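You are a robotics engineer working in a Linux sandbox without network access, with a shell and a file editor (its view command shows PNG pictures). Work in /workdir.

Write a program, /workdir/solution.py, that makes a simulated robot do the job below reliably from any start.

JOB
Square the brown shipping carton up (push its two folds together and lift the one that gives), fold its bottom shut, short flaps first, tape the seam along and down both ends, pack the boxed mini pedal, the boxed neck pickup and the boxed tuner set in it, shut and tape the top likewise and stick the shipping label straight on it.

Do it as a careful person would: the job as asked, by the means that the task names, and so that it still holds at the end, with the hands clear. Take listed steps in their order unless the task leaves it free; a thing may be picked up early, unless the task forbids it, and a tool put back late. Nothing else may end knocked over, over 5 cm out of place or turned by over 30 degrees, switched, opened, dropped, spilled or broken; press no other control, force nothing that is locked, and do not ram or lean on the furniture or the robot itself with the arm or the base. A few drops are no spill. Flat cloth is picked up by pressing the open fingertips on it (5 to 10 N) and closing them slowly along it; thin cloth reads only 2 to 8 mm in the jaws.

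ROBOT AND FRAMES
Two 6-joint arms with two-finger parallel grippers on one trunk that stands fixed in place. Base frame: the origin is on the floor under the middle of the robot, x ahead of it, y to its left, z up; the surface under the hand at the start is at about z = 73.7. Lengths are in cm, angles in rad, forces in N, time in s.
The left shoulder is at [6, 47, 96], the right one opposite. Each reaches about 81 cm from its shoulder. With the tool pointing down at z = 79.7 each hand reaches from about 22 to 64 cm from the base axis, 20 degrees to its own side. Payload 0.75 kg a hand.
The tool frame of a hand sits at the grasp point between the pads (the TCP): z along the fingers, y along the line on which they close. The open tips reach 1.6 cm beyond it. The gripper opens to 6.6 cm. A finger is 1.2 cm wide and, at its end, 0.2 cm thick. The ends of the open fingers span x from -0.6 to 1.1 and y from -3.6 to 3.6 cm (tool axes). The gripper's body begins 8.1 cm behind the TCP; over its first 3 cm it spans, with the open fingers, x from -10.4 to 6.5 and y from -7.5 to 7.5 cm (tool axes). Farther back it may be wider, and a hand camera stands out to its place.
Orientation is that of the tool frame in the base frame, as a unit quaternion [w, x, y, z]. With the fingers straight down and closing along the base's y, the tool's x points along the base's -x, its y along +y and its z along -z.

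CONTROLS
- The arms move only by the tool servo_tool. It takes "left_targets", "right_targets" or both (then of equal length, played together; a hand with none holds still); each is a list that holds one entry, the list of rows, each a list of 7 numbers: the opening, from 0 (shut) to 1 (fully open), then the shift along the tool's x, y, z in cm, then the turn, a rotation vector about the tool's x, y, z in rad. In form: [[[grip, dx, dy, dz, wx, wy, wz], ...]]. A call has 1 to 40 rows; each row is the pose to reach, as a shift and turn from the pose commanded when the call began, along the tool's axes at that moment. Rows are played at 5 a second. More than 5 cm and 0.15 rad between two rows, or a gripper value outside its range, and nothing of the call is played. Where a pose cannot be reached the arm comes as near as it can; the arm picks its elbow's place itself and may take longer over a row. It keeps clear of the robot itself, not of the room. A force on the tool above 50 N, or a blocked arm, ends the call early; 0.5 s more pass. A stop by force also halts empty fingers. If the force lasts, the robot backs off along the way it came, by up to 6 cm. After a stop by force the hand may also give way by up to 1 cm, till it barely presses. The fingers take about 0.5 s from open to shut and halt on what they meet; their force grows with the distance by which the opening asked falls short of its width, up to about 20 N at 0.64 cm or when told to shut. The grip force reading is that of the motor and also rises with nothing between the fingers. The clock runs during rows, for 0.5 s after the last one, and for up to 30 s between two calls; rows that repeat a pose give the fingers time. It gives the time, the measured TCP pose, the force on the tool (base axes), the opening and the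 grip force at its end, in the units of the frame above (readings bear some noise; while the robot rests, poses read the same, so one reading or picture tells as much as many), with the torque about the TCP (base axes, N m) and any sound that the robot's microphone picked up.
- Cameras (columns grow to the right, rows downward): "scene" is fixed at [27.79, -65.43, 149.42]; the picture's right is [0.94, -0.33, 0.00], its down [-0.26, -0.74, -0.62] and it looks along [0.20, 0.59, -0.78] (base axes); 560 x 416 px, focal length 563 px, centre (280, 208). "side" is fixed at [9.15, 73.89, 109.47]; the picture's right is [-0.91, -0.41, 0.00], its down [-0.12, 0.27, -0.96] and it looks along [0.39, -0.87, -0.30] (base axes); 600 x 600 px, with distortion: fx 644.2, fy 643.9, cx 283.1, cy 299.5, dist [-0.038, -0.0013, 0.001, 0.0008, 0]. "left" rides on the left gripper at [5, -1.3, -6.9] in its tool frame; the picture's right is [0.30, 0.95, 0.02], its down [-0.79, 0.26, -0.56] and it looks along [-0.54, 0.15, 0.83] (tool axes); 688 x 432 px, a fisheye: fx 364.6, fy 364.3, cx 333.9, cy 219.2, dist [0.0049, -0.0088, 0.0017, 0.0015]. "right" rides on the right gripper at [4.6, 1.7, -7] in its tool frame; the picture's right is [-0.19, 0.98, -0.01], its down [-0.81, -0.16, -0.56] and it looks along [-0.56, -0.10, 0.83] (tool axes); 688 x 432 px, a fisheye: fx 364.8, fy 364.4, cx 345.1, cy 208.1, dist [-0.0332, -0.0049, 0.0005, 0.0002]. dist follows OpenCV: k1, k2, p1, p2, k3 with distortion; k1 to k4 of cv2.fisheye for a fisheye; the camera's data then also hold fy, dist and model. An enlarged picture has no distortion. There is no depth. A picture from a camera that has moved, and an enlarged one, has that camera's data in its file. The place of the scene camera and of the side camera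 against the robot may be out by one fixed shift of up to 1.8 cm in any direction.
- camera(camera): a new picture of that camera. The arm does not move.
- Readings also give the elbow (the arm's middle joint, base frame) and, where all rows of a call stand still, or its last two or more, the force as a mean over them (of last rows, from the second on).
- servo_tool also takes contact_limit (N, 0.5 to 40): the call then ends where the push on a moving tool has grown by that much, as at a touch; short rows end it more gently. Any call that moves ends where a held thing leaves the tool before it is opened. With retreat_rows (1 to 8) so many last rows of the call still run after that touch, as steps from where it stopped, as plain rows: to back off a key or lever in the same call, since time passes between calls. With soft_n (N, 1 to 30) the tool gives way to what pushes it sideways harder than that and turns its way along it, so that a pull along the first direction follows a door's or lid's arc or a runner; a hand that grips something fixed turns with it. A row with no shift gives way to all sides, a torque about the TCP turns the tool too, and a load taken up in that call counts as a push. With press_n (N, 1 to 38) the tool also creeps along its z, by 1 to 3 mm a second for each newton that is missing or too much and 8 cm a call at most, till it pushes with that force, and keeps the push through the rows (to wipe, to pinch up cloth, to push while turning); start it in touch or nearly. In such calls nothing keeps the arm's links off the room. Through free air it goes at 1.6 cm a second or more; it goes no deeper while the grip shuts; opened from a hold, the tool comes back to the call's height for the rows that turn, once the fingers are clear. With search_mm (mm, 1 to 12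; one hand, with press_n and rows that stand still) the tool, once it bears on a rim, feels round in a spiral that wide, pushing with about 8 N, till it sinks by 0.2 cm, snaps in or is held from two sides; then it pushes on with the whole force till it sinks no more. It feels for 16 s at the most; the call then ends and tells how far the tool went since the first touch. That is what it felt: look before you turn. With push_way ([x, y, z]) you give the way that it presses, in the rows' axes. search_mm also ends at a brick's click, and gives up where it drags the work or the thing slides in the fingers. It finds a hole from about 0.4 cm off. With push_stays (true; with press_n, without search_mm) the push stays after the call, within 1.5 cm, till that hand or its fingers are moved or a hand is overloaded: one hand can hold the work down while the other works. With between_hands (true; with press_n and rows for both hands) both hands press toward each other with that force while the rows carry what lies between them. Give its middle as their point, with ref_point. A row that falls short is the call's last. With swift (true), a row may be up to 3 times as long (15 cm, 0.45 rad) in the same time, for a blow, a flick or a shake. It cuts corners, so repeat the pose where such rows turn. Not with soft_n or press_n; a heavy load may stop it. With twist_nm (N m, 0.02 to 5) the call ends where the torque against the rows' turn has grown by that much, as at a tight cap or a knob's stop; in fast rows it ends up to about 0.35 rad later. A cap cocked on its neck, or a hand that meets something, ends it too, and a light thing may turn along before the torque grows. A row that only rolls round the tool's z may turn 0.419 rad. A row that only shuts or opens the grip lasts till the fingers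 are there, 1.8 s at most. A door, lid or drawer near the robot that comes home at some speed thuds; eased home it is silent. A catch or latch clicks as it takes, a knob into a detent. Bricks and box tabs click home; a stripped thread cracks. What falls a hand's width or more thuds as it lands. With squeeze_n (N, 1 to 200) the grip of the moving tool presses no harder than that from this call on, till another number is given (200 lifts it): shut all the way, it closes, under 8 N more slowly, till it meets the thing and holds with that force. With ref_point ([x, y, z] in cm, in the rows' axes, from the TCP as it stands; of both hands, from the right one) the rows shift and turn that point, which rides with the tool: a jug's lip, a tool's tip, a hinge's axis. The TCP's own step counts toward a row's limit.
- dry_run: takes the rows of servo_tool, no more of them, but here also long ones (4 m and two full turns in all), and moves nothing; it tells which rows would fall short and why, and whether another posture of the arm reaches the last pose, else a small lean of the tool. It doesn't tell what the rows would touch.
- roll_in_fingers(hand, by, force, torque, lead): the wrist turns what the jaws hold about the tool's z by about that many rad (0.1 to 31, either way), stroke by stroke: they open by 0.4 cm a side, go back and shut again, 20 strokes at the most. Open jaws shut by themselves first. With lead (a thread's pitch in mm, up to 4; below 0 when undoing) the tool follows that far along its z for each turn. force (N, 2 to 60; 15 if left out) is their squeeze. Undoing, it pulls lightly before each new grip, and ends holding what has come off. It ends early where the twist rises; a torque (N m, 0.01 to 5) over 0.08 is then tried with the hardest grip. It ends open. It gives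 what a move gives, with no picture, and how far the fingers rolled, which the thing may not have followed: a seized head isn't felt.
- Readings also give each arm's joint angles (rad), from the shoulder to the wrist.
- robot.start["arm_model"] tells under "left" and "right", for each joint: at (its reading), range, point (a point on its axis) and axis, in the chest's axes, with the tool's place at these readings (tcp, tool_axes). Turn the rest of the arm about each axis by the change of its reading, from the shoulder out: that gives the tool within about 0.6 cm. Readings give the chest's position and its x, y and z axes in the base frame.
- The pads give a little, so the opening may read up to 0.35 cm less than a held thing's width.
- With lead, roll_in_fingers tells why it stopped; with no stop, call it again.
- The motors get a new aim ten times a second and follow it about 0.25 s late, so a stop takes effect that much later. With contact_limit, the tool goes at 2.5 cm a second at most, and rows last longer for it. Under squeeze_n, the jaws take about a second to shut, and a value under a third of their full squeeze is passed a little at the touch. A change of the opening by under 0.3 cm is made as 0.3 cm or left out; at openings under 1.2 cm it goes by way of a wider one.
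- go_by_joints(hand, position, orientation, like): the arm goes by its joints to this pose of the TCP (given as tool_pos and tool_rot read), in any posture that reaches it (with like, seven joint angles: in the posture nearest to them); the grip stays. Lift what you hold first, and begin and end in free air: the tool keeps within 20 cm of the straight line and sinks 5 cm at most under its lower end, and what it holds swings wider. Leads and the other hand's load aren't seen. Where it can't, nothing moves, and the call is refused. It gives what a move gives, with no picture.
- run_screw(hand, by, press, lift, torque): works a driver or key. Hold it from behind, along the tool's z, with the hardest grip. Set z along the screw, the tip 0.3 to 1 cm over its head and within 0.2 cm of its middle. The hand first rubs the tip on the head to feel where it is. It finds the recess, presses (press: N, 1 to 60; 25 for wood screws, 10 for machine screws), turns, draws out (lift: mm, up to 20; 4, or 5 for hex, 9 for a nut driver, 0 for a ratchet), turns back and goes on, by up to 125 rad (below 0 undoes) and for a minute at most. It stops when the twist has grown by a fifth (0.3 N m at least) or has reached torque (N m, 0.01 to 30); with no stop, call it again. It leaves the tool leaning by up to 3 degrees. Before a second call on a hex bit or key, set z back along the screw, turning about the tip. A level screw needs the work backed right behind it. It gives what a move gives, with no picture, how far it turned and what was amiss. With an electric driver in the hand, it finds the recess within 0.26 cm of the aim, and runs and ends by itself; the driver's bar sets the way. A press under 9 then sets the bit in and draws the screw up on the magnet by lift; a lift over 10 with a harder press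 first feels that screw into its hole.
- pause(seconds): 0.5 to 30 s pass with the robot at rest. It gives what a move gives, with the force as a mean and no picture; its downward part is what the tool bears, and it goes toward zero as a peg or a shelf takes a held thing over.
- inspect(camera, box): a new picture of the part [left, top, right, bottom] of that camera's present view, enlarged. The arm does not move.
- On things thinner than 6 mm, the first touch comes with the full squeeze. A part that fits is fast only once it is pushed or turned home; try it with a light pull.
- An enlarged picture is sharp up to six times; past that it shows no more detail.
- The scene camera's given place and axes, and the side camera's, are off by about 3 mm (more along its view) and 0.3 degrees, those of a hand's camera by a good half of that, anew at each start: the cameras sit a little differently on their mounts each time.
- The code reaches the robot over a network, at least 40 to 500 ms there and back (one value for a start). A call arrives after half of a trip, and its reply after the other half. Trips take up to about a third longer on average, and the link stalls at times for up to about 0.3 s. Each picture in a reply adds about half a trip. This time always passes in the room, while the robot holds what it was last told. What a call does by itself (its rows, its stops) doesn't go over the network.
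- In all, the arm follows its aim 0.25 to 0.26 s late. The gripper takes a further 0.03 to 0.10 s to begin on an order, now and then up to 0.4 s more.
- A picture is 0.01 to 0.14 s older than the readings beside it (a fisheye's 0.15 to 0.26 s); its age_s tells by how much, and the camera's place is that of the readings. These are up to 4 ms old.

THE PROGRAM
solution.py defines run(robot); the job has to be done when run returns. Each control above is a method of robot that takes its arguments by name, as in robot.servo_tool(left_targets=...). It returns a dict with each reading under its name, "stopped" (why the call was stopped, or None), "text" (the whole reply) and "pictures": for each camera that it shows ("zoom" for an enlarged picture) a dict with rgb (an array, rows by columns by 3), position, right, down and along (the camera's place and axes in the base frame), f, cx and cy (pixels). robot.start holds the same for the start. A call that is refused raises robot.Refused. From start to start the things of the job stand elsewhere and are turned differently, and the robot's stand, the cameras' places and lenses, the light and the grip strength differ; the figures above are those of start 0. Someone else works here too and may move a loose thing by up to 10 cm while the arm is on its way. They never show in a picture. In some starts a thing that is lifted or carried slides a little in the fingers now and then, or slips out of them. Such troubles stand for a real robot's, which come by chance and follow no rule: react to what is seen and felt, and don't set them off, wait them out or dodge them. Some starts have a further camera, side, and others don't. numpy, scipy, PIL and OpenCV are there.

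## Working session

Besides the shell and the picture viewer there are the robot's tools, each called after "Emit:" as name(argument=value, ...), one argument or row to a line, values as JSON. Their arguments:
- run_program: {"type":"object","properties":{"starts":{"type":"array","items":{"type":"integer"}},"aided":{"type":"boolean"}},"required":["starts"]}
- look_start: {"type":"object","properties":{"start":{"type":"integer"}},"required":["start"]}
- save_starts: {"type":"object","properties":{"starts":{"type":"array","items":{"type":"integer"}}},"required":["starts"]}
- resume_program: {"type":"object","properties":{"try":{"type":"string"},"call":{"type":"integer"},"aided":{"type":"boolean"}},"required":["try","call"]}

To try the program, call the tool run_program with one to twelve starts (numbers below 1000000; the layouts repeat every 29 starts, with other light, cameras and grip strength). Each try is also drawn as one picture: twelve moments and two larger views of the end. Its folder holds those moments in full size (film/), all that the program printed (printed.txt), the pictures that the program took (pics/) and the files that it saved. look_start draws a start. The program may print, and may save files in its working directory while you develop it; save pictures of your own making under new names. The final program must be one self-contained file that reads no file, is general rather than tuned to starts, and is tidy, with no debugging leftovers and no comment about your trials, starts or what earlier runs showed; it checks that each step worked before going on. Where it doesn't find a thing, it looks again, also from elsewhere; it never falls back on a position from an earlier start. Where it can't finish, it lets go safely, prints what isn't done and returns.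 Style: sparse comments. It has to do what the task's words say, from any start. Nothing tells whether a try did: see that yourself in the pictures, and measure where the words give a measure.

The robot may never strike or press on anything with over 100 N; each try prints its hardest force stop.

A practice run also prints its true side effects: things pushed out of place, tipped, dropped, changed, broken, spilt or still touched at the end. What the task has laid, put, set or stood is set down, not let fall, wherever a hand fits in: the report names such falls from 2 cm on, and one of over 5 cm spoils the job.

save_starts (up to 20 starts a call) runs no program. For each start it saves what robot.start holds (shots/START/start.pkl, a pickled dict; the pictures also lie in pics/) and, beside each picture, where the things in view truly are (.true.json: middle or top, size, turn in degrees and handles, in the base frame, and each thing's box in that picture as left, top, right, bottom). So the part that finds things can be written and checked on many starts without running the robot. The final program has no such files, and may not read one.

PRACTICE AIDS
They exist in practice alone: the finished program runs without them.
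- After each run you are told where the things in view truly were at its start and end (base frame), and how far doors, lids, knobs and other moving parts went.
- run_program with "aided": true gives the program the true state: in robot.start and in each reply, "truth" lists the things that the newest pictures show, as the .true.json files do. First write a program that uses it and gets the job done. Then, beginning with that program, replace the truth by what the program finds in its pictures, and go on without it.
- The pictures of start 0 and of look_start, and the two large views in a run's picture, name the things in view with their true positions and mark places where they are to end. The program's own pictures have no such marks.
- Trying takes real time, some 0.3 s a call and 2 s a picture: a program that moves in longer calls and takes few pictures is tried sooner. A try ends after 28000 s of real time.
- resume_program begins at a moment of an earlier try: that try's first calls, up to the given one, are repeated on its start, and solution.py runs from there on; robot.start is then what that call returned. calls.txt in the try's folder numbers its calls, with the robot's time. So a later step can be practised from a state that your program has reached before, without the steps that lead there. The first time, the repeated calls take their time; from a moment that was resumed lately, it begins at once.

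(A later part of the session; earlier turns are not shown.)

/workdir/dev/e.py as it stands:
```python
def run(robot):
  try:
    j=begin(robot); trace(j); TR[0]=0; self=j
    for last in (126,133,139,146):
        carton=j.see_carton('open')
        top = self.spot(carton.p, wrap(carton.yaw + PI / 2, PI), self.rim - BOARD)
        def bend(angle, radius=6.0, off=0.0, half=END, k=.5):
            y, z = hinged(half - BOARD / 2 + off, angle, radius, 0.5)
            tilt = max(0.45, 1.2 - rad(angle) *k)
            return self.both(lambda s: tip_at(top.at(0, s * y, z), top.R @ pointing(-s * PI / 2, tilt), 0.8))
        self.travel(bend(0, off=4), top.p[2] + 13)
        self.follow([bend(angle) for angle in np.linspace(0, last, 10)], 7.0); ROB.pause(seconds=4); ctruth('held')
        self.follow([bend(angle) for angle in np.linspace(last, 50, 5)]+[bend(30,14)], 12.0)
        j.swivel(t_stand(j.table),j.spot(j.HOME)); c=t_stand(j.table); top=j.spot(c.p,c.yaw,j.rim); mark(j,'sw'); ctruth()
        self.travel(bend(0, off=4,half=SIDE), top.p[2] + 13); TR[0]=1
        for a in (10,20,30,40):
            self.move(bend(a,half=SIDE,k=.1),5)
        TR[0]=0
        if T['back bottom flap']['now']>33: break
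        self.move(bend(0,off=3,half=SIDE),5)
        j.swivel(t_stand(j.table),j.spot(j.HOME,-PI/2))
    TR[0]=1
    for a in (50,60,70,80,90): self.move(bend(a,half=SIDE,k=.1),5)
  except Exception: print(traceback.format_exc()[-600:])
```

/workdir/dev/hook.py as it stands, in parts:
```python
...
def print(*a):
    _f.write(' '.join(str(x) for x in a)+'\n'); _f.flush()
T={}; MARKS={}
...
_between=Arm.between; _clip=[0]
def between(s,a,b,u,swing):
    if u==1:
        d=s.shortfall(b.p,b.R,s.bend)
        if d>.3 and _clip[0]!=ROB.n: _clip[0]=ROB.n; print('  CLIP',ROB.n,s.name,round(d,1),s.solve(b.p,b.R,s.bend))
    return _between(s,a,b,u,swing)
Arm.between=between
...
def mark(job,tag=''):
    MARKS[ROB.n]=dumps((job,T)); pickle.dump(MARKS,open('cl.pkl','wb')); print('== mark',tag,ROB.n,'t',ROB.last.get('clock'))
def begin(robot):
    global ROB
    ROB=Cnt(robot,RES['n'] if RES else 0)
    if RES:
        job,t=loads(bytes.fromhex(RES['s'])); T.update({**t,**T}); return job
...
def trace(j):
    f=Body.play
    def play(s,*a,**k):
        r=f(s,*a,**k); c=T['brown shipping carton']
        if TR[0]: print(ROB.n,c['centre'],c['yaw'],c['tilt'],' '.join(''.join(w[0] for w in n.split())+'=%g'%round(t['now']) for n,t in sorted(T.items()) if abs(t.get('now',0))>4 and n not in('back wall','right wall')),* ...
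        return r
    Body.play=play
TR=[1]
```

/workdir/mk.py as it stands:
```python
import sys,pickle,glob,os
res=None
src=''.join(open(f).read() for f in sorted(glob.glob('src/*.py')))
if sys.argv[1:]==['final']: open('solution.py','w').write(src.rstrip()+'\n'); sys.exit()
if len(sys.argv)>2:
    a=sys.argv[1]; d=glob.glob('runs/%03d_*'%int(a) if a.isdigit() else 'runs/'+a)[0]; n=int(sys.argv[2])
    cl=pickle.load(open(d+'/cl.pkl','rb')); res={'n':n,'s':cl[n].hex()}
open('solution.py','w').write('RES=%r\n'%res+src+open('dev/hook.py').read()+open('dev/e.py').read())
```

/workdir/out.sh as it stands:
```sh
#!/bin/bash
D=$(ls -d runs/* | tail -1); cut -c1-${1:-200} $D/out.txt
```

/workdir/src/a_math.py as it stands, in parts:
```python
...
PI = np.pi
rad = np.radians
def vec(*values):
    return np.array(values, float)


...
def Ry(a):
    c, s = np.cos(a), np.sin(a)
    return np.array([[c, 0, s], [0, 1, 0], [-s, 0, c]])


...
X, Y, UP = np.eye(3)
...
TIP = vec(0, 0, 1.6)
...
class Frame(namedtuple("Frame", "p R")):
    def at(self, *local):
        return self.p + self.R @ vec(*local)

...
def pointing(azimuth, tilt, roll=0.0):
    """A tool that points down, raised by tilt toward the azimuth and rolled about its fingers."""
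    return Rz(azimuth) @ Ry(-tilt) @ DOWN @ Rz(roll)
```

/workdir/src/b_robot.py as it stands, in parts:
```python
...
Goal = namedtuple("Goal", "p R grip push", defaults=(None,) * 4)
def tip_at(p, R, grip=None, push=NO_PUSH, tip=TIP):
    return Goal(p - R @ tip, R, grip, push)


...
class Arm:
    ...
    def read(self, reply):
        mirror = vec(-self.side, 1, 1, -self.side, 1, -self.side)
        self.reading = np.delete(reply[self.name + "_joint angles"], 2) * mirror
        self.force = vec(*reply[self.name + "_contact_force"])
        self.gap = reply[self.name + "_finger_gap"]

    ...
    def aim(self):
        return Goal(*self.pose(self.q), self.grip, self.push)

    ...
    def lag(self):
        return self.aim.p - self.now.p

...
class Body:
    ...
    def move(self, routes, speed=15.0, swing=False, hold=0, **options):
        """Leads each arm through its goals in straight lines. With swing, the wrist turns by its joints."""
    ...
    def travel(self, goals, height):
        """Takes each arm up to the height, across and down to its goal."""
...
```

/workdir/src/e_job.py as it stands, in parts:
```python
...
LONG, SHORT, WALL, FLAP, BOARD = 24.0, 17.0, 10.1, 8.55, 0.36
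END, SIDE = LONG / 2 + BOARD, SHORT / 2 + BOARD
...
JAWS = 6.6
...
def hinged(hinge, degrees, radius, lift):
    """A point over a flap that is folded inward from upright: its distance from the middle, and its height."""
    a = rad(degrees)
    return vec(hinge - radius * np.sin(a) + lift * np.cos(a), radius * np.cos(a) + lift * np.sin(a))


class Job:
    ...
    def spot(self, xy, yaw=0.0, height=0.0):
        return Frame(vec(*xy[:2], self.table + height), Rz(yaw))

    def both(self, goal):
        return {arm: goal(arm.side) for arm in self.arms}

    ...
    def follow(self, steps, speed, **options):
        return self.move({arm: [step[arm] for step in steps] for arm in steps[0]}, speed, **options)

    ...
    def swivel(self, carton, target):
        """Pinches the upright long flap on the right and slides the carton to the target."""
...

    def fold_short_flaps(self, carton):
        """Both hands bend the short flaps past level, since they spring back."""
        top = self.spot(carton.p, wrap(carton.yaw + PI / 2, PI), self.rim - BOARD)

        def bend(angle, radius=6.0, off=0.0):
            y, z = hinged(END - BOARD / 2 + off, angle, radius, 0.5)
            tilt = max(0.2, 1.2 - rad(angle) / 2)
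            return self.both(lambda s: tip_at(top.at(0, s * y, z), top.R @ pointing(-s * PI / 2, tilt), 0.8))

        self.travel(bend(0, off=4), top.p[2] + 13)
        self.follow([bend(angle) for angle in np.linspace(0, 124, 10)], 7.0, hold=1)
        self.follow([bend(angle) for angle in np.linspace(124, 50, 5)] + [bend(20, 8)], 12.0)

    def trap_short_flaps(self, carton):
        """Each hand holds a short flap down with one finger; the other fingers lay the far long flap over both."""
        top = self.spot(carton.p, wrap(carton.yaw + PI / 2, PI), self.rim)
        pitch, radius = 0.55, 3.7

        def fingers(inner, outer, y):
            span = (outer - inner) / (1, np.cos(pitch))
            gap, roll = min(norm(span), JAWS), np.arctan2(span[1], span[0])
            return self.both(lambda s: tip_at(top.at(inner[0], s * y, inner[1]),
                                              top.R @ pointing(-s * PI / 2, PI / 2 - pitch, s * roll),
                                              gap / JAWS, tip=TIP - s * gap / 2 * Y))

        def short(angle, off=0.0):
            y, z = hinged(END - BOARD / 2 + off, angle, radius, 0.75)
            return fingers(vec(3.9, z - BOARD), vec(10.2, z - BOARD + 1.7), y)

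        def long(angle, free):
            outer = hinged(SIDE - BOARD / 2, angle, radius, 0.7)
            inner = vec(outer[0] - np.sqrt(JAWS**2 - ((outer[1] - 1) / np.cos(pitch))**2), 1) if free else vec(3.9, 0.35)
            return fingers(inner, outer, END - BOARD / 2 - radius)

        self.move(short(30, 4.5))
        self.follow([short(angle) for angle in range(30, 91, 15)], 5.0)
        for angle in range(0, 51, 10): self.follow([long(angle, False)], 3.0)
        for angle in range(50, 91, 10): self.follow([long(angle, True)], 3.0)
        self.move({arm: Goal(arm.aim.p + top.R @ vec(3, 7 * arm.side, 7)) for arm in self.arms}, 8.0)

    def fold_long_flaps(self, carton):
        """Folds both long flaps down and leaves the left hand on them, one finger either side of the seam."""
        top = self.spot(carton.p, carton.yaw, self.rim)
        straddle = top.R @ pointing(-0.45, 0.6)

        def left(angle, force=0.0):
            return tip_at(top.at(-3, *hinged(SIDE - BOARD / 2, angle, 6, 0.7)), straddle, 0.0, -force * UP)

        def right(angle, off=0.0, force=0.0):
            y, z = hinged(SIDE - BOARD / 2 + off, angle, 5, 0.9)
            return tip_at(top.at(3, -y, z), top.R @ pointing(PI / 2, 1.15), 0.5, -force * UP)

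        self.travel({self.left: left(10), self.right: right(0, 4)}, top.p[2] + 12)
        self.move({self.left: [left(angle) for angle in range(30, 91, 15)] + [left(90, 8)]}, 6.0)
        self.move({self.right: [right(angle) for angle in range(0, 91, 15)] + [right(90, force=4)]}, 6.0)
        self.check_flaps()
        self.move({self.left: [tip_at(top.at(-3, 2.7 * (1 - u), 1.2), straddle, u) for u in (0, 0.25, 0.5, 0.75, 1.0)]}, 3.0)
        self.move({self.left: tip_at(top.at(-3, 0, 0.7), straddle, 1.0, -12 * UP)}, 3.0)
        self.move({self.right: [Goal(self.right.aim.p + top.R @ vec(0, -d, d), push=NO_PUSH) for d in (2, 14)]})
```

Emit:
resume_program(
  try="042_start0",
  call=61,
  aided=true,
)

```text
start 0: the program ran to its end; ended at 449 s after 141 calls; force stops 1, the hardest at 50 N; side effects: none; picture: runs/049_start0/film.png
truly, at the start (base frame, cm): brown shipping carton middle [40.6, -9.1, 73.9], turned -88.0 degrees; boxed mini pedal middle [27.8, 24.4, 75.8], turned -79.0 degrees; brown shipping carton inside top [36.1, -9.2, 82.6], turned -88.0 degrees; boxed neck pickup middle [37.1, 18.2, 75.5], turned -86.0 degrees; boxed tuner set middle [45.3, 23.0, 75.6], turned -74.0 degrees; shipping label middle [54.8, 27.2, 81.2], turned -87.0 degrees; brown shipping carton left bottom flap middle [31.5, -5.8, 74.6], turned to 0.0 degrees (shut 90.0, open 0.0); power plug middle [43.6, 30.7, 74.2], turned -105.0 degrees; brown shipping carton left wall middle [40.5, -5.6, 74.6], turned to 2.0 degrees (shut 90.0, open 0.0); brown shipping carton front bottom flap middle [31.2, -9.4, 73.9], turned to 0.0 degrees (shut 90.0, open 0.0); label feeder middle [57.4, 27.3, 77.5], turned -87.0 degrees; power lead middle [35.0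, 37.4, 74.0]; brown shipping carton left top flap middle [49.4, -5.3, 74.6], turned to 0.0 degrees (shut 90.0, open 0.0); brown shipping carton front top flap middle [49.9, -8.8, 73.9], turned to 0.0 degrees (shut 90.0, open 0.0); power plug middle [45.9, 42.8, 74.2], turned -71.0 degrees; brown shipping carton back bottom flap middle [31.7, -26.3, 74.9], turned to 0.0 degrees (shut 90.0, open 0.0)
truly, at the end (base frame, cm): brown shipping carton middle [40.3, -7.8, 87.4], turned -149.0 degrees; boxed mini pedal middle [27.8, 24.4, 75.8], turned -79.0 degrees; brown shipping carton inside top [35.9, -0.3, 82.9], turned -149.0 degrees; boxed neck pickup middle [37.1, 18.2, 75.5], turned -86.0 degrees; boxed tuner set middle [45.3, 23.0, 75.6], turned -74.0 degrees; shipping label middle [54.8, 27.2, 81.2], turned -87.0 degrees; brown shipping carton back top flap middle [30.8, 6.8, 96.7], turned to -1.0 degrees (shut 90.0, open 0.0); brown shipping carton right top flap middle [25.2, -6.7, 96.4], turned to 1.3 degrees (shut 90.0, open 0.0); brown shipping carton back wall middle [30.9, 6.8, 87.4], turned to 92.3 degrees (shut 90.0, open 0.0); brown shipping carton front top flap middle [39.7, -6.8, 96.6], turned to 16.6 degrees (shut 90.0, open 0.0); brown shipping carton right wall middle [25.1, -6.7, 87.4], turned to 87.7 degrees (shut 90.0, open 0.0); brown shipping carton left top flap middle [46.1, 5.7, 96.4], turned to -0.9 degrees (shut 90.0, open 0.0); brown shipping carton right bottom flap middle [28.5, -4.5, 81.2], turned to 69.3 degrees (shut 90.0, open 0.0); brown shipping carton left wall middle [46.1, 5.7, 87.4], turned to 87.7 degrees (shut 90.0, open 0.0); brown shipping carton back bottom flap middle [30.9, 6.8, 78.0], turned to -0.5 degrees (shut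 90.0, open 0.0); brown shipping carton left bottom flap middle [42.7, 3.5, 81.0], turned to 67.6 degrees (shut 90.0, open 0.0)
truly, parts that move: brown shipping carton left bottom flap turns from 90 (shut) to 0 (open) degrees: 0 at the start, 0 to 122.3 on the way, 67.6 at the end; brown shipping carton left wall turns from 90 (shut) to 0 (open) degrees: 2 at the start, 2 to 89.9 on the way, 87.7 at the end; brown shipping carton front bottom flap turns from 90 (shut) to 0 (open) degrees: 0 at the start, -4.4 to 7.7 on the way, 1.1 at the end; brown shipping carton left top flap turns from 90 (shut) to 0 (open) degrees: 0 at the start, -0.9 to 1.8 on the way, -0.9 at the end; brown shipping carton front top flap turns from 90 (shut) to 0 (open) degrees: 0 at the start, -0.1 to 16.7 on the way, 16.6 at the end; brown shipping carton back bottom flap turns from 90 (shut) to 0 (open) degrees: 0 at the start, -4.5 to 7.7 on the way, -0.5 at the end; brown shipping carton right wall turns from 90 (shut) to 0 (open) degrees: 89.2 at the start, 86.2 to 89.9 on the way, 87.7 at the end; brown shipping carton right bottom flap turns from 90 (shut) to 0 (open) degrees: -0 at the start, -0 to 123.4 on the way, 69.3 at the end
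```

```bash
cd /workdir && ./out.sh
```

```text
open carton [31.2, -5.7, 87.4] -90.0 90 lw=89
held carton [30.8, -5.8, 87.4] -89.0 90 lbf=122 lw=88 rbf=123
== mark sw 77 t 140.7
 carton [39.6, -14.7, 87.4] -1.0 90 lbf=71 lw=88 rbf=72
79 [39.7, -14.6, 87.4] -1.0 90 bbf=4 fbf=4 lbf=71 lw=89 rbf=72 [-0.5 -0.4  0.1] [-0.4  0.4 -0.2]
80 [39.8, -14.6, 87.4] -2.0 90 bbf=8 fbf=7 lbf=71 lw=90 rbf=72 [-1.3 -1.2  0.1] [-0.9  1.2  0. ]
81 [39.7, -14.6, 87.4] -2.0 90 bbf=8 fbf=8 lbf=71 lw=90 rbf=72 [-2.5 -2.3  0.1] [-1.9  2.3  0.1]
82 [39.5, -14.4, 87.4] -4.0 90 bbf=8 fbf=8 lbf=71 lw=90 rbf=72 [-3.8 -3.4  0.1] [-2.7  3.3  0.2]
open carton [49.2, -18.7, 86.0] 89.0 88 lbf=70 lw=88 rbf=72
  CLIP 96 left 27.7 [-0.48  1.13  0.31 -1.21  2.21  1.68]
  CLIP 97 left 24.4 [-0.52  1.2   0.31 -1.17  2.14  1.74]
held carton [55.5, -16.7, 86.2] 59.0 86 bbf=-4 btf=2 fbf=-4 ftf=6 lbf=70 lw=86 rbf=72 rtf=2
  CLIP 99 left 16.9 [-0.7   1.16  0.31 -0.42  1.84  1.91]
  CLIP 100 right 7.3 [ 0.85  0.87  0.31 -0.    1.96 -2.96]
  CLIP 101 right 4.4 [ 0.85  0.98  0.31 -0.    1.85 -2.96]
  CLIP 103 right 4.5 [ 0.85  0.97  0.31 -0.    1.86 -2.96]
  ! 105 ['right hand out of reach, approached as far as the arm can: row 40 (row 40: joint 6 at its end (1 is at the shoulder); short by 0.1 cm and 0.087 rad)']
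  ! 106 ['right hand out of reach, approached as far as the arm can: row 1 (row 1: joint 6 at its end (1 is at the shoulder); short by 0.1 cm and 0.105 rad)']
  ! 108 ['right hand out of reach, approached as far as the arm can: row 1 (row 1: joint 6 at its end (1 is at the shoulder); short by 2.2 cm and 0.017 rad)']
== mark sw 108 t 236.6
 carton [54.6, -12.4, 87.4] -160.0 90 ftf=17 lbf=68 lw=88 rbf=69
  CLIP 108 left 1.8 [-0.62  0.96  0.31 -1.    2.14  1.61]
  CLIP 109 left 47.3 [-0.97  1.15  0.31  0.74  2.78 -2.34]
  ! 110 ['right hand out of reach, approached as far as the arm can: row 4 (row 4: the arm is stretched; short by 0.6 cm and 0.035 rad)']
  ! 111 ['right hand out of reach, approached as far as the arm can: row 2 (row 2: the arm is stretched; short by 2.4 cm and 0.017 rad)']
  CLIP 111 left 40.5 [-0.95  1.2   0.31  0.65  2.72 -2.43]
112 [53.3, -12.6, 87.4] -157.0 90 ftf=17 lbf=68 lw=88 rbf=69 [  7.9   5.4 -12.5] [ 0.9 -2.5 -1. ]
  CLIP 112 left 39.3 [-0.95  1.2   0.31  0.63  2.71 -2.44]
113 [53.1, -12.6, 87.4] -157.0 90 ftf=17 lbf=68 lw=88 rbf=69 [  7.6   5.4 -12.5] [ 1.2 -2.6 -0.6]
  CLIP 113 left 38.0 [-0.94  1.2   0.31  0.62  2.69 -2.46]
114 [53.1, -12.7, 87.4] -156.0 90 ftf=17 lbf=68 lw=88 rbf=69 [  7.6   5.4 -12.6] [ 1.5 -2.8 -0.4]
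  CLIP 114 left 36.7 [-0.94  1.2   0.31  0.6   2.67 -2.47]
115 [53.2, -12.8, 87.4] -156.0 90 ftf=17 lbf=68 lw=88 rbf=69 [  7.2   5.3 -12.5] [ 1.4 -3.2 -0.4]
  CLIP 115 left 44.6 [-0.96  1.21  0.31  0.65  2.73 -2.44]
  CLIP 116 right 2.4 [ 1.13  1.04  0.31 -1.22  2.18  1.67]
  CLIP 117 right 10.7 [ 0.9   0.9   0.31 -0.    1.94 -2.66]
  ! 118 ['right hand out of reach, approached as far as the arm can: row 2 (row 2: joint 6 at its end (1 is at the shoulder); short by 0.2 cm and 0.157 rad)']
  CLIP 119 right 7.9 [ 0.9   1.    0.31 -0.    1.83 -2.66]
  CLIP 121 right 8.0 [ 0.9   0.99  0.31 -0.    1.84 -2.66]
  ! 122 ['right hand out of reach, approached as far as the arm can: row 6 (row 6: joint 6 at its end (1 is at the shoulder); short by 0.5 cm and 0.07 rad)']
  ! 123 ['right hand out of reach, approached as far as the arm can: row 28 (row 28: joint 6 at its end (1 is at the shoulder); short by 0.1 cm and 0.105 rad)']
  ! 124 ['right hand out of reach, approached as far as the arm can: row 14 (row 14: joint 6 at its end (1 is at the shoulder); short by 1.2 cm and 0.087 rad)']
  CLIP 126 left 5.8 [-0.96  0.97  0.31  0.77  2.35 -2.25]
  ! 127 ['left hand out of reach, approached as far as the arm can: row 1 (row 1: joint 5 at its end (1 is at the shoulder); short by 1.6 cm and 0.017 rad)']
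  ! 128 ['left hand out of reach, approached as far as the arm can: row 1 (row 1: joint 5 at its end (1 is at the shoulder); short by 0.6 cm and 0.105 rad)', 'right hand out of reach, approached as fa
open carton [47.4, -14.4, 87.4] -144.0 90 ftf=17 lbf=68 lw=88 rbf=69
  CLIP 132 left 14.9 [-0.46  1.09  0.31 -1.24  2.08  1.59]
  ! 133 ['left hand out of reach, approached as far as the arm can: row 1 (row 1: joint 5 at its end (1 is at the shoulder); short by 1.6 cm and 0.07 rad)']
  CLIP 133 left 12.0 [-0.5   1.18  0.31 -1.2   2.01  1.65]
  ! 134 ['left hand out of reach, approached as far as the arm can: row 8 (row 8: joint 5 at its end (1 is at the shoulder); short by 0.4 cm and 0.0 rad)']
held carton [47.4, -14.4, 87.4] -144.0 90 ftf=17 lbf=68 lw=88 rbf=69
  CLIP 135 left 7.2 [-0.72  1.14  0.31 -0.45  1.77  1.72]
  ! 136 ['left hand out of reach, approached as far as the arm can: row 4 (row 4: joint 5 at its end (1 is at the shoulder); short by 3.3 cm and 0.017 rad)']
  CLIP 136 right 2.2 [ 0.99  0.83  0.31 -0.    2.   -2.81]
  ! 137 ['right hand out of reach, approached as far as the arm can: row 1 (row 1: joint 6 at its end (1 is at the shoulder); short by 0.4 cm and 0.035 rad)']
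  STOP 138 stopped in row 4 (right hand): the force on the tool passed its limit at 50 N (the readings are from after the
  CLIP 140 right 1.2 [1.   0.62 0.93 0.   1.6  3.08]
  ! 141 ['right hand out of reach, approached as far as the arm can: row 10 (row 10: the arm would meet the other arm; short by 0.8 cm and 0.017 rad)']
  ! 143 ['right hand out of reach, approached as far as the arm can: row 15 (row 15: joint 6 at its end (1 is at the shoulder); short by 0.7 cm and 0.087 rad)']
== mark sw 145 t 331.0
 carton [44.1, -11.4, 87.4] -151.0 90 ftf=17 lbf=68 lw=88 rbf=69
  CLIP 145 left 1.1 [-0.64  0.96  0.31 -1.    1.99  1.5 ]
  ! 146 ['left hand out of reach, approached as far as the arm can: row 1 (row 1: joint 5 at its end (1 is at the shoulder); short by 1.5 cm and 0.0 rad)']
  CLIP 146 left 44.3 [-1.01  1.14  0.31  0.22  2.89 -2.91]
  ! 147 ['left hand out of reach, approached as far as the arm can: row 2 (row 2: the arm would meet the other arm; short by 0.7 cm and 0.122 rad)', 'right hand out of reach, approached as far as the 
  ! 148 ['right hand out of reach, approached as far as the arm can: row 2 (row 2: the arm is stretched; short by 0.4 cm and 0.052 rad)']
  CLIP 148 left 37.0 [-1.01  1.19  0.31  0.18  2.81 -2.95]
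  ! 149 ['left hand out of reach, approached as far as the arm can: row 2 (row 2: joint 5 at its end (1 is at the shoulder); short by 0.6 cm and 0.017 rad)']
149 [43.3, -10.1, 87.4] -150.0 90 ftf=17 lbf=68 lw=88 rbf=69 [  2.3   1.5 -18.3] [ 0.9 -0.9 -8. ]
  CLIP 149 left 35.7 [-1.01  1.19  0.31  0.17  2.8  -2.95]
  ! 150 ['left hand out of reach, approached as far as the arm can: row 1 (row 1: joint 5 at its end (1 is at the shoulder); short by 0.6 cm and 0.017 rad)']
150 [43.3, -10.1, 87.4] -150.0 90 ftf=17 lbf=68 lw=88 rbf=69 [  2.3   1.5 -18.2] [ 1.3 -1.2 -8.1]
  CLIP 150 left 34.3 [-1.01  1.19  0.31  0.17  2.78 -2.96]
  ! 151 ['left hand out of reach, approached as far as the arm can: row 1 (row 1: joint 5 at its end (1 is at the shoulder); short by 0.5 cm and 0.017 rad)']
151 [43.3, -10.1, 87.4] -150.0 90 ftf=17 lbf=68 lw=88 rbf=69 [  2.2   1.5 -18. ] [ 1.7 -1.5 -8.3]
  CLIP 151 left 32.9 [-1.01  1.19  0.31  0.16  2.77 -2.96]
  ! 152 ['left hand out of reach, approached as far as the arm can: row 1 (row 1: joint 5 at its end (1 is at the shoulder); short by 0.4 cm and 0.017 rad)']
152 [43.2, -10.0, 87.4] -150.0 90 ftf=17 lbf=68 lw=88 rbf=69 [  2.1   1.4 -17.6] [ 2.  -1.8 -8.6]
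  CLIP 152 left 40.9 [-1.01  1.2   0.31  0.18  2.82 -2.95]
  ! 153 ['left hand out of reach, approached as far as the arm can: row 2 (row 2: joint 5 at its end (1 is at the shoulder); short by 0.4 cm and 0.017 rad)']
  CLIP 153 right 2.3 [ 1.31  1.04  0.31 -1.21  2.18  1.68]
  CLIP 154 right 6.2 [ 1.07  0.87  0.31 -0.    1.97 -2.6 ]
  ! 155 ['right hand out of reach, approached as far as the arm can: row 2 (row 2: joint 6 at its end (1 is at the shoulder); short by 0.2 cm and 0.14 rad)']
  CLIP 155 right 3.3 [ 1.07  0.97  0.31 -0.    1.86 -2.6 ]
  CLIP 157 right 3.3 [ 1.07  0.97  0.31 -0.    1.86 -2.6 ]
  ! 158 ['right hand out of reach, approached as far as the arm can: row 4 (row 4: joint 6 at its end (1 is at the shoulder); short by 0.4 cm and 0.052 rad)']
  ! 160 ['right hand out of reach, approached as far as the arm can: row 12 (row 12: joint 6 at its end (1 is at the shoulder); short by 0.8 cm and 0.035 rad)']
  CLIP 162 left 9.1 [-1.01  0.93  0.31  0.23  2.44 -2.88]
  ! 163 ['left hand out of reach, approached as far as the arm can: row 1 (row 1: joint 5 at its end (1 is at the shoulder); short by 3.3 cm and 0.07 rad)']
  ! 164 ['left hand out of reach, approached as far as the arm can: row 1 (row 1: joint 5 at its end (1 is at the shoulder); short by 0.4 cm and 0.07 rad)', 'right hand out of reach, approached as far
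open carton [43.2, -10.0, 87.4] -150.0 90 ftf=17 lbf=68 lw=88 rbf=69
  CLIP 168 left 13.0 [-0.44  1.09  0.31 -1.24  2.19  1.62]
  ! 169 ['left hand out of reach, approached as far as the arm can: row 1 (row 1: joint 5 at its end (1 is at the shoulder); short by 1.7 cm and 0.087 rad)']
  CLIP 169 left 9.6 [-0.49  1.17  0.31 -1.19  2.12  1.7 ]
  ! 170 ['left hand out of reach, approached as far as the arm can: row 3 (row 3: joint 5 at its end (1 is at the shoulder); short by 0.5 cm and 0.0 rad)']
held carton [43.2, -10.0, 87.4] -150.0 90 ftf=17 lbf=68 lw=88 rbf=69
  CLIP 171 left 3.2 [-0.7   1.14  0.31 -0.44  1.83  1.84]
  ! 172 ['left hand out of reach, approached as far as the arm can: row 3 (row 3: joint 5 at its end (1 is at the shoulder); short by 2.4 cm and 0.017 rad)']
  CLIP 172 right 6.2 [ 1.07  0.87  0.31 -0.    1.97 -2.6 ]
  ! 173 ['right hand out of reach, approached as far as the arm can: row 1 (row 1: joint 6 at its end (1 is at the shoulder); short by 0.3 cm and 0.035 rad)']
  CLIP 173 right 3.3 [ 1.07  0.97  0.31 -0.    1.86 -2.6 ]
  CLIP 175 right 3.3 [ 1.07  0.97  0.31 -0.    1.86 -2.6 ]
  ! 176 ['right hand out of reach, approached as far as the arm can: row 4 (row 4: joint 6 at its end (1 is at the shoulder); short by 0.5 cm and 0.087 rad)']
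  ! 177 ['right hand out of reach, approached as far as the arm can: row 11 (row 11: joint 6 at its end (1 is at the shoulder); short by 0.1 cm and 0.105 rad)']
  ! 178 ['right hand out of reach, approached as far as the arm can: row 9 (row 9: joint 6 at its end (1 is at the shoulder); short by 1.0 cm and 0.087 rad)']
== mark sw 180 t 387.2
 carton [43.2, -10.0, 87.4] -150.0 90 ftf=17 lbf=68 lw=88 rbf=69
  CLIP 180 left 0.8 [-0.62  0.96  0.31 -1.01  2.09  1.56]
  ! 181 ['left hand out of reach, approached as far as the arm can: row 1 (row 1: joint 5 at its end (1 is at the shoulder); short by 2.1 cm and 0.0 rad)']
  CLIP 181 left 43.0 [-1.01  1.13  0.31  0.15  2.89 -2.98]
  ! 182 ['left hand out of reach, approached as far as the arm can: row 2 (row 2: joint 5 at its end (1 is at the shoulder); short by 0.4 cm and 0.122 rad)']
  CLIP 183 left 35.7 [-1.    1.19  0.31  0.13  2.82 -3.01]
184 [40.3, -7.8, 87.4] -149.0 90 ftf=17 lbf=68 lw=88 rbf=69 [  6.7   1.5 -15.7] [  5.1   3.4 -12.3]
  CLIP 184 left 34.4 [-1.    1.19  0.31  0.12  2.8  -3.01]
185 [40.3, -7.8, 87.4] -149.0 90 ftf=17 lbf=68 lw=88 rbf=69 [  6.5   1.4 -15.5] [  5.5   3.1 -11.9]
  CLIP 185 left 33.0 [-1.    1.19  0.31  0.12  2.79 -3.01]
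186 [40.3, -7.8, 87.4] -149.0 90 ftf=17 lbf=68 lw=88 rbf=69 [  6.4   1.3 -15.4] [  5.9   2.9 -11.6]
  CLIP 186 left 31.6 [-1.    1.19  0.31  0.11  2.77 -3.02]
187 [40.3, -7.8, 87.4] -149.0 90 ftf=17 lbf=68 lw=88 rbf=69 [  6.3   1.4 -15.6] [  5.8   2.5 -11.5]
  CLIP 187 left 39.5 [-1.01  1.2   0.31  0.12  2.83 -3.01]
  CLIP 188 right 2.4 [ 1.34  1.04  0.31 -1.21  2.18  1.68]
  CLIP 189 right 6.7 [ 1.13  0.87  0.31 -0.    1.96 -2.55]
  ! 190 ['right hand out of reach, approached as far as the arm can: row 2 (row 2: joint 6 at its end (1 is at the shoulder); short by 0.1 cm and 0.087 rad)']
  CLIP 190 right 3.8 [ 1.13  0.97  0.31 -0.    1.86 -2.55]
  CLIP 192 right 3.9 [ 1.13  0.97  0.31 -0.    1.86 -2.55]
  ! 193 ['right hand out of reach, approached as far as the arm can: row 4 (row 4: joint 6 at its end (1 is at the shoulder); short by 0.4 cm and 0.052 rad)']
  ! 194 ['right hand out of reach, approached as far as the arm can: row 7 (row 7: joint 6 at its end (1 is at the shoulder); short by 0.1 cm and 0.105 rad)']
  ! 195 ['right hand out of reach, approached as far as the arm can: row 11 (row 11: joint 6 at its end (1 is at the shoulder); short by 0.9 cm and 0.017 rad)']
  CLIP 197 left 30.3 [-1.    1.19  0.31  0.11  2.75 -3.02]
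  ! 198 ['right hand out of reach, approached as far as the arm can: row 2 (row 2: joint 6 at its end (1 is at the shoulder); short by 0.7 cm and 0.07 rad)']
198 [40.3, -7.8, 87.4] -149.0 90 ftf=17 lbf=68 lw=88 rbf=69 [  5.9   1.4 -17. ] [ 12.2   6.5 -20.4]
  CLIP 198 left 29.0 [-1.    1.19  0.31  0.1   2.73 -3.03]
199 [40.3, -7.8, 87.4] -149.0 90 ftf=17 lbf=68 lw=88 rbf=69 [  5.6   1.5 -16.1] [ 12.1   5.7 -20.2]
  CLIP 199 left 27.7 [-1.    1.2   0.31  0.1   2.71 -3.03]
200 [40.3, -7.8, 87.4] -149.0 90 ftf=17 lbf=68 lw=88 rbf=69 [  5.5   1.4 -16.1] [ 12.2   5.1 -20.8]
  CLIP 200 left 26.5 [-1.    1.21  0.31  0.09  2.68 -3.04]
201 [40.3, -7.8, 87.4] -149.0 90 ftf=17 lbf=68 lw=88 rbf=69 [  5.5   1.3 -16.2] [ 11.9   4.5 -21.3]
  CLIP 201 left 25.5 [-1.    1.22  0.31  0.09  2.66 -3.04]
202 [40.3, -7.8, 87.4] -149.0 90 ftf=17 lbf=68 lw=88 rbf=69 [  5.4   1.3 -16.1] [ 11.6   3.8 -21.5]
```

```bash
cd /workdir && python3 - <<'E'
s=open('dev/hook.py').read()
s=s.replace("    return _between(s,a,b,u,swing)","        assert d<7\n    return _between(s,a,b,u,swing)")
open('dev/hook.py','w').write(s)
s=open('dev/e.py').read()
s=s.replace("(126,133,139,146)","(135,141,147,153)").replace("""        for a in (10,20,30,40):
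            self.move(bend(a,half=SIDE,k=.1),5)
""","""        for a in (16,24,32,40):
            self.move(bend(a,half=SIDE,k=.1),5)
            if abs(j.left.lag[1])>1: break
""").replace("    TR[0]=1\n    for a in (50","    else: return\n    TR[0]=1\n    for a in (50")
open('dev/e.py','w').write(s)
E
cat > out.sh <<'E'
#!/bin/bash
D=$(ls -d runs/* | tail -1); N=$(basename $D | cut -d_ -f1)
for d in runs/${N}_*; do echo "# $d"; cut -c1-${2:-170} $d/out.txt | head -${1:-45}; done
E
python3 mk.py 42 61
```

```text
(no output)
```

Emit:
resume_program(
  try="042_start0",
  call=61,
  aided=true,
)

```text
start 0: the program ran to its end; ended at 226 s after 53 calls; force stops 0; side effects: ship box back bottom is still touched; ship box front bottom is still touched; picture: runs/050_start0/film.png
truly, at the start (base frame, cm): brown shipping carton middle [40.6, -9.1, 73.9], turned -88.0 degrees; boxed mini pedal middle [27.8, 24.4, 75.8], turned -79.0 degrees; brown shipping carton inside top [36.1, -9.2, 82.6], turned -88.0 degrees; boxed neck pickup middle [37.1, 18.2, 75.5], turned -86.0 degrees; boxed tuner set middle [45.3, 23.0, 75.6], turned -74.0 degrees; shipping label middle [54.8, 27.2, 81.2], turned -87.0 degrees; brown shipping carton left bottom flap middle [31.5, -5.8, 74.6], turned to 0.0 degrees (shut 90.0, open 0.0); power plug middle [43.6, 30.7, 74.2], turned -105.0 degrees; brown shipping carton left wall middle [40.5, -5.6, 74.6], turned to 2.0 degrees (shut 90.0, open 0.0); brown shipping carton front bottom flap middle [31.2, -9.4, 73.9], turned to 0.0 degrees (shut 90.0, open 0.0); label feeder middle [57.4, 27.3, 77.5], turned -87.0 degrees; power lead middle [35.0, 37.4, 74.0]; brown shipping carton left top flap middle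 [49.4, -5.3, 74.6], turned to 0.0 degrees (shut 90.0, open 0.0); brown shipping carton front top flap middle [49.9, -8.8, 73.9], turned to 0.0 degrees (shut 90.0, open 0.0); power plug middle [45.9, 42.8, 74.2], turned -71.0 degrees; brown shipping carton back bottom flap middle [31.7, -26.3, 74.9], turned to 0.0 degrees (shut 90.0, open 0.0)
truly, at the end (base frame, cm): brown shipping carton middle [40.7, -10.3, 87.3], turned -3.0 degrees; boxed mini pedal middle [27.8, 24.4, 75.8], turned -79.0 degrees; brown shipping carton inside top [41.1, -1.6, 91.8], turned -3.0 degrees; boxed neck pickup middle [37.1, 18.2, 75.5], turned -86.0 degrees; boxed tuner set middle [45.3, 23.0, 75.6], turned -74.0 degrees; shipping label middle [54.8, 27.2, 81.2], turned -87.0 degrees; brown shipping carton front bottom flap middle [40.8, -7.4, 95.6], turned to 41.8 degrees (shut 90.0, open 0.0); brown shipping carton back bottom flap middle [41.9, 2.7, 92.5], turned to 87.4 degrees (shut 90.0, open 0.0); brown shipping carton left bottom flap middle [33.5, -1.4, 92.0], turned to 89.5 degrees (shut 90.0, open 0.0); brown shipping carton right bottom flap middle [49.3, -1.8, 92.0], turned to 89.7 degrees (shut 90.0, open 0.0); brown shipping carton back wall middle [42.1, 7.0, 87.3], turned to 92.3 degrees (shut 90.0, open 0.0); brown shipping carton left wall middle [29.2, -1.0, 87.3], turned to 87.7 degrees (shut 90.0, open 0.0); brown shipping carton right wall middle [53.6, -2.2, 87.3], turned to 87.7 degrees (shut 90.0, open 0.0); brown shipping carton back top flap middle [42.1, 6.3, 77.9], turned to 9.8 degrees (shut 90.0, open 0.0); brown shipping carton front top flap middle [40.6, -10.6, 78.0], turned to -3.8 degrees (shut 90.0, open 0.0); brown shipping carton left top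 flap middle [29.2, -1.1, 78.3], turned to 0.3 degrees (shut 90.0, open 0.0)
truly, parts that move: brown shipping carton left bottom flap turns from 90 (shut) to 0 (open) degrees: 0 at the start, 0 to 134.5 on the way, 89.5 at the end; brown shipping carton left wall turns from 90 (shut) to 0 (open) degrees: 2 at the start, 2 to 91.8 on the way, 87.7 at the end; brown shipping carton front bottom flap turns from 90 (shut) to 0 (open) degrees: 0 at the start, -28.3 to 41.8 on the way, 41.8 at the end; brown shipping carton left top flap turns from 90 (shut) to 0 (open) degrees: 0 at the start, 0 to 0.3 on the way, 0.3 at the end; brown shipping carton front top flap turns from 90 (shut) to 0 (open) degrees: 0 at the start, -3.9 to 1.1 on the way, -3.8 at the end; brown shipping carton back bottom flap turns from 90 (shut) to 0 (open) degrees: 0 at the start, -1 to 87.4 on the way, 87.4 at the end; brown shipping carton right wall turns from 90 (shut) to 0 (open) degrees: 89.2 at the start, 87.6 to 91.8 on the way, 87.7 at the end; brown shipping carton right bottom flap turns from 90 (shut) to 0 (open) degrees: -0 at the start, -0 to 132.1 on the way, 89.7 at the end
```

```bash
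cd /workdir && ./out.sh
```

```text
# runs/050_start0
open carton [31.2, -5.7, 87.4] -90.0 90 lw=89
held carton [30.8, -5.8, 87.4] -88.0 90 lbf=134 lw=88 rbf=132
== mark sw 77 t 140.5
 carton [39.4, -14.7, 87.4] -1.0 90 lbf=79 lw=88 rbf=77
79 [39.5, -14.7, 87.4] -1.0 90 bbf=7 fbf=8 lbf=79 lw=89 rbf=77 [-0.9 -0.7  0.1] [-0.6  0.7 -0.1]
80 [39.6, -14.6, 87.4] -2.0 90 bbf=11 fbf=12 lbf=79 lw=90 rbf=78 [-1.4 -1.2  0.1] [-1.   1.2 -0.1]
open carton [28.2, -7.9, 87.4] -39.0 90 bbf=9 lbf=78 lw=89 rbf=79
  CLIP 94 right 3.0 [ 0.39  1.06  0.31  1.25  2.1  -1.56]
held carton [31.0, -5.5, 87.3] -40.0 91 bbf=44 fbf=-28 ftf=-2 lbf=125 lw=92 rbf=123
== mark sw 104 t 210.5
 carton [40.0, -14.1, 87.4] -1.0 90 bbf=23 btf=6 fbf=-10 lbf=82 lw=89 rbf=85
106 [40.4, -12.3, 87.4] -1.0 90 bbf=25 btf=6 fbf=-6 lbf=83 lw=89 rbf=85 [-0.6 -0.4 -0. ] [-0.3  0.4  0.1]
107 [40.7, -12.3, 87.4] -1.0 90 bbf=32 btf=6 lbf=84 lw=89 rbf=86 [-1.  -0.8  0. ] [-0.6  0.7  0.3]
108 [40.8, -12.5, 87.4] -2.0 90 bbf=36 btf=6 fbf=9 lbf=85 lw=89 rbf=87 [-1.1 -0.9  0. ] [-0.6  0.7  0. ]
109 [40.8, -12.5, 87.4] -2.0 90 bbf=43 btf=6 fbf=15 lbf=85 lw=89 rbf=88 [-1.2 -1.  -0. ] [-1.  1. -0.]
110 [41.0, -12.4, 87.4] -2.0 90 bbf=52 btf=6 fbf=19 lbf=86 lw=89 rbf=88 [-1.6 -1.4 -0.2] [-1.4  1.4 -0.2]
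111 [41.3, -12.2, 87.4] -3.0 90 bbf=64 btf=6 fbf=26 lbf=88 lw=88 rbf=89 [-2.1 -1.7  0. ] [-1.8  1.6 -0.4]
112 [41.4, -12.0, 87.4] -3.0 90 bbf=73 btf=7 fbf=35 lbf=88 lw=88 rbf=89 [-2.2 -1.7 -0.3] [-1.8  1.5 -1. ]
113 [40.7, -10.3, 87.3] -3.0 90 bbf=80 btf=10 fbf=34 lbf=89 lw=88 rbf=90 [-0.2  0.  -0.6] [-1.1  0.2 -2. ]
114 [40.7, -10.3, 87.3] -3.0 90 bbf=87 btf=10 fbf=42 lbf=90 lw=88 rbf=90 [-0.2  0.1 -0.4] [-1.1 -0.  -2.7]
```

```bash
cd /workdir && python3 - <<'E'
s=open('src/e_job.py').read()
s=s.replace('''    def fold_short_flaps(self, carton):
        """Both hands bend the short flaps past level, since they spring back."""''','''    def fold_short_flaps(self, carton, last):
        """Both hands bend the short flaps past level and hold them there, since they spring back."""''')
s=s.replace("tilt = max(0.2, 1.2 - rad(angle) / 2)","tilt = np.interp(angle, [0, 80, 125, 160], [1.2, 0.52, 0.5, 0.25])")
s=s.replace("np.linspace(0, 124, 10)], 7.0, hold=1)","np.linspace(0, last, 12)], 7.0, hold=15)").replace("np.linspace(124, 50, 5)","np.linspace(last, 50, 6)")
a=s.index("        def long(angle, free)"); b=s.index("        self.move({arm: Goal(arm.aim.p + top.R @ vec(3, 7")
s=s[:a]+'''        def long(angle, free):
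            outer = hinged(SIDE - BOARD / 2, angle, radius, 0.7)
            inner = vec(outer[0] - np.sqrt(JAWS**2 - ((outer[1] - 1) / np.cos(pitch))**2), 1) if free else vec(3.9, -0.9)
            return fingers(inner, outer, END - BOARD / 2 - radius)

        self.move(short(30, 4.5))
        self.follow([short(angle) for angle in range(30, 106, 15)], 5.0)
        for angle in range(0, 51, 10): self.follow([long(angle, False)], 3.0)
        for angle in range(50, 101, 10): self.follow([long(angle, True)], 3.0, hold=10*(angle==100))
'''+s[b:]
open('src/e_job.py','w').write(s)
E
cat > dev/e.py <<'E'
def run(robot):
  try:
    j=begin(robot); trace(j); TR[0]=0
    c=j.see_carton('open'); TR[0]=1; j.fold_short_flaps(c,124); mark(j,'short'); j.trap_short_flaps(c); mark(j,'trap'); TR[0]=0
    assert T['back bottom flap']['now']>25
    j.swivel(j.see_carton('half'),j.spot(j.HOME)); mark(j,'swivel')
    c=j.see_carton('half'); TR[0]=1; j.fold_long_flaps(c); mark(j,'long')
  except Exception: print(traceback.format_exc()[-200:])
E
python3 mk.py 42 61
```

```text
(no output)
```

Emit:
resume_program(
  try="042_start0",
  call=61,
  aided=true,
)

```text
start 0: the program ran to its end; ended at 140 s after 24 calls; force stops 0; side effects: none; picture: runs/051_start0/film.png
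truly, at the start (base frame, cm): brown shipping carton middle [40.6, -9.1, 73.9], turned -88.0 degrees; boxed mini pedal middle [27.8, 24.4, 75.8], turned -79.0 degrees; brown shipping carton inside top [36.1, -9.2, 82.6], turned -88.0 degrees; boxed neck pickup middle [37.1, 18.2, 75.5], turned -86.0 degrees; boxed tuner set middle [45.3, 23.0, 75.6], turned -74.0 degrees; shipping label middle [54.8, 27.2, 81.2], turned -87.0 degrees; brown shipping carton left bottom flap middle [31.5, -5.8, 74.6], turned to 0.0 degrees (shut 90.0, open 0.0); power plug middle [43.6, 30.7, 74.2], turned -105.0 degrees; brown shipping carton left wall middle [40.5, -5.6, 74.6], turned to 2.0 degrees (shut 90.0, open 0.0); brown shipping carton front bottom flap middle [31.2, -9.4, 73.9], turned to 0.0 degrees (shut 90.0, open 0.0); label feeder middle [57.4, 27.3, 77.5], turned -87.0 degrees; power lead middle [35.0, 37.4, 74.0]; brown shipping carton left top flap middle [49.4, -5.3, 74.6], turned to 0.0 degrees (shut 90.0, open 0.0); brown shipping carton front top flap middle [49.9, -8.8, 73.9], turned to 0.0 degrees (shut 90.0, open 0.0); power plug middle [45.9, 42.8, 74.2], turned -71.0 degrees; brown shipping carton back bottom flap middle [31.7, -26.3, 74.9], turned to 0.0 degrees (shut 90.0, open 0.0)
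truly, at the end (base frame, cm): brown shipping carton middle [25.4, -5.1, 87.4], turned -91.0 degrees; boxed mini pedal middle [27.8, 24.4, 75.8], turned -79.0 degrees; brown shipping carton inside top [34.1, -5.3, 91.8], turned -91.0 degrees; boxed neck pickup middle [37.1, 18.2, 75.5], turned -86.0 degrees; boxed tuner set middle [45.3, 23.0, 75.6], turned -74.0 degrees; shipping label middle [54.8, 27.2, 81.2], turned -87.0 degrees; brown shipping carton left bottom flap middle [34.2, 2.6, 93.5], turned to 69.6 degrees (shut 90.0, open 0.0); brown shipping carton right bottom flap middle [34.0, -13.4, 92.9], turned to 78.5 degrees (shut 90.0, open 0.0); brown shipping carton left wall middle [34.4, 6.7, 87.4], turned to 88.9 degrees (shut 90.0, open 0.0); brown shipping carton back bottom flap middle [42.3, -5.8, 96.7], turned to 6.8 degrees (shut 90.0, open 0.0); brown shipping carton right wall middle [33.8, -17.7, 87.4], turned to 88.9 degrees (shut 90.0, open 0.0); brown shipping carton back wall middle [42.8, -5.8, 87.4], turned to 91.1 degrees (shut 90.0, open 0.0); brown shipping carton left top flap middle [34.4, 6.7, 78.4], turned to 0.0 degrees (shut 90.0, open 0.0); brown shipping carton right top flap middle [33.8, -17.7, 78.4], turned to -0.0 degrees (shut 90.0, open 0.0); brown shipping carton front bottom flap middle [25.4, -5.1, 96.7], turned to 0.0 degrees (shut 90.0, open 0.0); brown shipping carton back top flap middle [42.9, -5.8, 78.0], turned to -1.5 degrees (shut 90.0, open 0.0)
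truly, parts that move: brown shipping carton left bottom flap turns from 90 (shut) to 0 (open) degrees: 0 at the start, 0 to 122.4 on the way, 69.6 at the end; brown shipping carton left wall turns from 90 (shut) to 0 (open) degrees: 2 at the start, 2 to 89.2 on the way, 88.9 at the end; brown shipping carton front bottom flap turns from 90 (shut) to 0 (open) degrees: 0 at the start, 0 to 0 on the way, 0 at the end; brown shipping carton left top flap turns from 90 (shut) to 0 (open) degrees: 0 at the start, 0 to 0 on the way, 0 at the end; brown shipping carton front top flap turns from 90 (shut) to 0 (open) degrees: 0 at the start, -0.1 to 0 on the way, -0.1 at the end; brown shipping carton back bottom flap turns from 90 (shut) to 0 (open) degrees: 0 at the start, 0 to 19.2 on the way, 6.8 at the end; brown shipping carton right wall turns from 90 (shut) to 0 (open) degrees: 89.2 at the start, 87.7 to 89.2 on the way, 88.9 at the end; brown shipping carton right bottom flap turns from 90 (shut) to 0 (open) degrees: -0 at the start, -0 to 123.3 on the way, 78.5 at the end
```

```bash
cd /workdir && ./out.sh
```

```text
# runs/051_start0
open carton [31.2, -5.7, 87.4] -90.0 90 lw=89
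68 [31.2, -5.7, 87.4] -90.0 90 lw=89 [-0.  -0.  -0.1] [-0.   0.  -0.1]
69 [31.0, -5.6, 87.4] -89.0 90 lbf=122 lw=88 rbf=123 [ 0.2  0.5 -0.5] [ 0.1 -0.5 -0.3]
70 [31.0, -5.6, 87.4] -89.0 90 lbf=70 lw=88 rbf=70 [-0.2 -0.1  0.1] [-0.  -0.   0.1]
== mark short 70 t 118.6
71 [31.0, -5.6, 87.4] -89.0 90 lbf=70 lw=88 rbf=70 [ 0.  -0.1 -0. ] [ 0.1 -0.  -0.1]
72 [31.2, -5.7, 87.4] -89.0 90 lbf=98 lw=88 rbf=102 [-0.2  0.  -0.8] [-0.2  0.1 -0.5]
73 [31.6, -5.7, 87.4] -88.0 90 bbf=12 lbf=98 lw=88 rbf=98 [-0.2 -0.  -1. ] [-0.4  0.1 -0.9]
74 [31.7, -5.7, 87.4] -88.0 90 bbf=14 lbf=98 lw=88 rbf=98 [-0.3 -0.1 -0.9] [-0.5  0.1 -0.9]
75 [31.7, -5.7, 87.4] -88.0 90 bbf=17 lbf=98 lw=88 rbf=97 [-0.2 -0.1 -0.9] [-0.6  0.2 -0.8]
76 [31.3, -5.7, 87.4] -89.0 90 bbf=19 lbf=97 lw=88 rbf=97 [-0.2 -0.  -0.9] [-0.5  0.2 -0.8]
77 [30.6, -5.7, 87.4] -89.0 90 bbf=19 lbf=96 lw=88 rbf=96 [-0.3  0.1 -0.9] [-0.5  0.1 -0.9]
78 [29.7, -5.3, 87.4] -90.0 90 bbf=19 lbf=95 lw=88 rbf=96 [-0.2  0.2 -1. ] [-0.3 -0.1 -0.9]
79 [25.4, -5.1, 87.4] -91.0 90 bbf=7 lbf=81 lw=88 rbf=88 [ 0.   0.1 -0.2] [-0.1 -0.2  0.1]
80 [25.4, -5.1, 87.4] -91.0 90 bbf=7 lbf=81 lw=88 rbf=88 [-0.2  0.  -0.2] [-0.1 -0.1  0.1]
81 [25.4, -5.1, 87.4] -91.0 90 bbf=7 lbf=81 lw=88 rbf=88 [-0.2 -0.  -0.1] [-0.1 -0.   0. ]
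82 [25.4, -5.1, 87.4] -91.0 90 bbf=7 lbf=80 lw=88 rbf=88 [-0.2  0.  -0.1] [-0.1 -0.1 -0. ]
83 [25.4, -5.1, 87.4] -91.0 90 bbf=7 lbf=80 lw=88 rbf=88 [-0.1  0.  -0.2] [ 0.1 -0.1 -0. ]
84 [25.4, -5.1, 87.4] -91.0 90 bbf=7 lbf=80 lw=88 rbf=88 [ 0.   0.1 -0.2] [ 0. -0. -0.]
85 [25.4, -5.1, 87.4] -91.0 90 bbf=7 lbf=70 lw=89 rbf=78 [0.  0.  0.2] [ 0.1 -0.   0.1]
== mark trap 85 t 140.3
Traceback (most recent call last):
  File "solution.py", line 847, in run
    assert T['back bottom flap']['now']>25
           ^^^^^^^^^^^^^^^^^^^^^^^^^^^^^^^
AssertionError
```

```bash
cd /workdir && python3 - <<'E'
s=open('src/e_job.py').read()
a=s.index("        pitch, radius = 0.55, 3.7"); b=s.index("    def fold_long_flaps")
s=s[:a]+'''
        def hold(y, z, roll=0.0, gap=JAWS, force=0.0):
            return self.both(lambda s: tip_at(top.at(3.7, s * y, z), top.R @ Ry(-roll) @ pointing(-s * PI / 2, 0.68),
                                              gap / JAWS, -force * UP, TIP - s * gap / 2 * Y))

        self.move(hold(14, 7))
        self.follow([hold(9, 2), hold(8.5, -0.7, force=4)], 5.0)
        for roll, gap in ((0.3, JAWS), (0.6, JAWS), (0.75, 5.8), (0.85, 5.0), (0.95, 4.2), (1.05, 3.4)):
            self.follow([hold(8.5, -0.7, roll, gap, 4)], 3.0)
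        self.move({self.left: Goal()}, hold=12)
        self.follow([hold(8.5, 0.5, 0.7), hold(12, 4, 0.3), hold(17, 8, 0.1)], 8.0)

'''+s[b:]
a=s.index("        self.travel({self.left: left(10)"); b=s.index("        self.check_flaps()")
s=s[:a]+'''        self.travel({self.left: left(0), self.right: right(0, 4)}, top.p[2] + 12)
        for angle in range(0, 91, 15):
            self.move({self.left: left(max(angle, 30)), self.right: right(angle)}, 6.0)
        self.move({self.left: left(90, 6), self.right: right(90, force=6)}, 6.0)
'''+s[b:]
s=s.replace("angle, 5, 0.9)","angle, 6, 0.6)").replace("top.at(3, -y, z)","top.at(0, -y, z)")
open('src/e_job.py','w').write(s)
E
cat > dev/e.py <<'E'
def run(robot):
  try:
    j=begin(robot); trace(j)
    j.trap_short_flaps(j.carton); mark(j,'trap'); TR[0]=0
    assert T['back bottom flap']['now']>22
    j.swivel(j.see_carton('half'),j.spot(j.HOME)); mark(j,'swivel')
    c=j.see_carton('half'); TR[0]=1; j.fold_long_flaps(c); mark(j,'long')
  except Exception: print(traceback.format_exc()[-200:])
E
python3 mk.py 51 70
```

```text
(no output)
```

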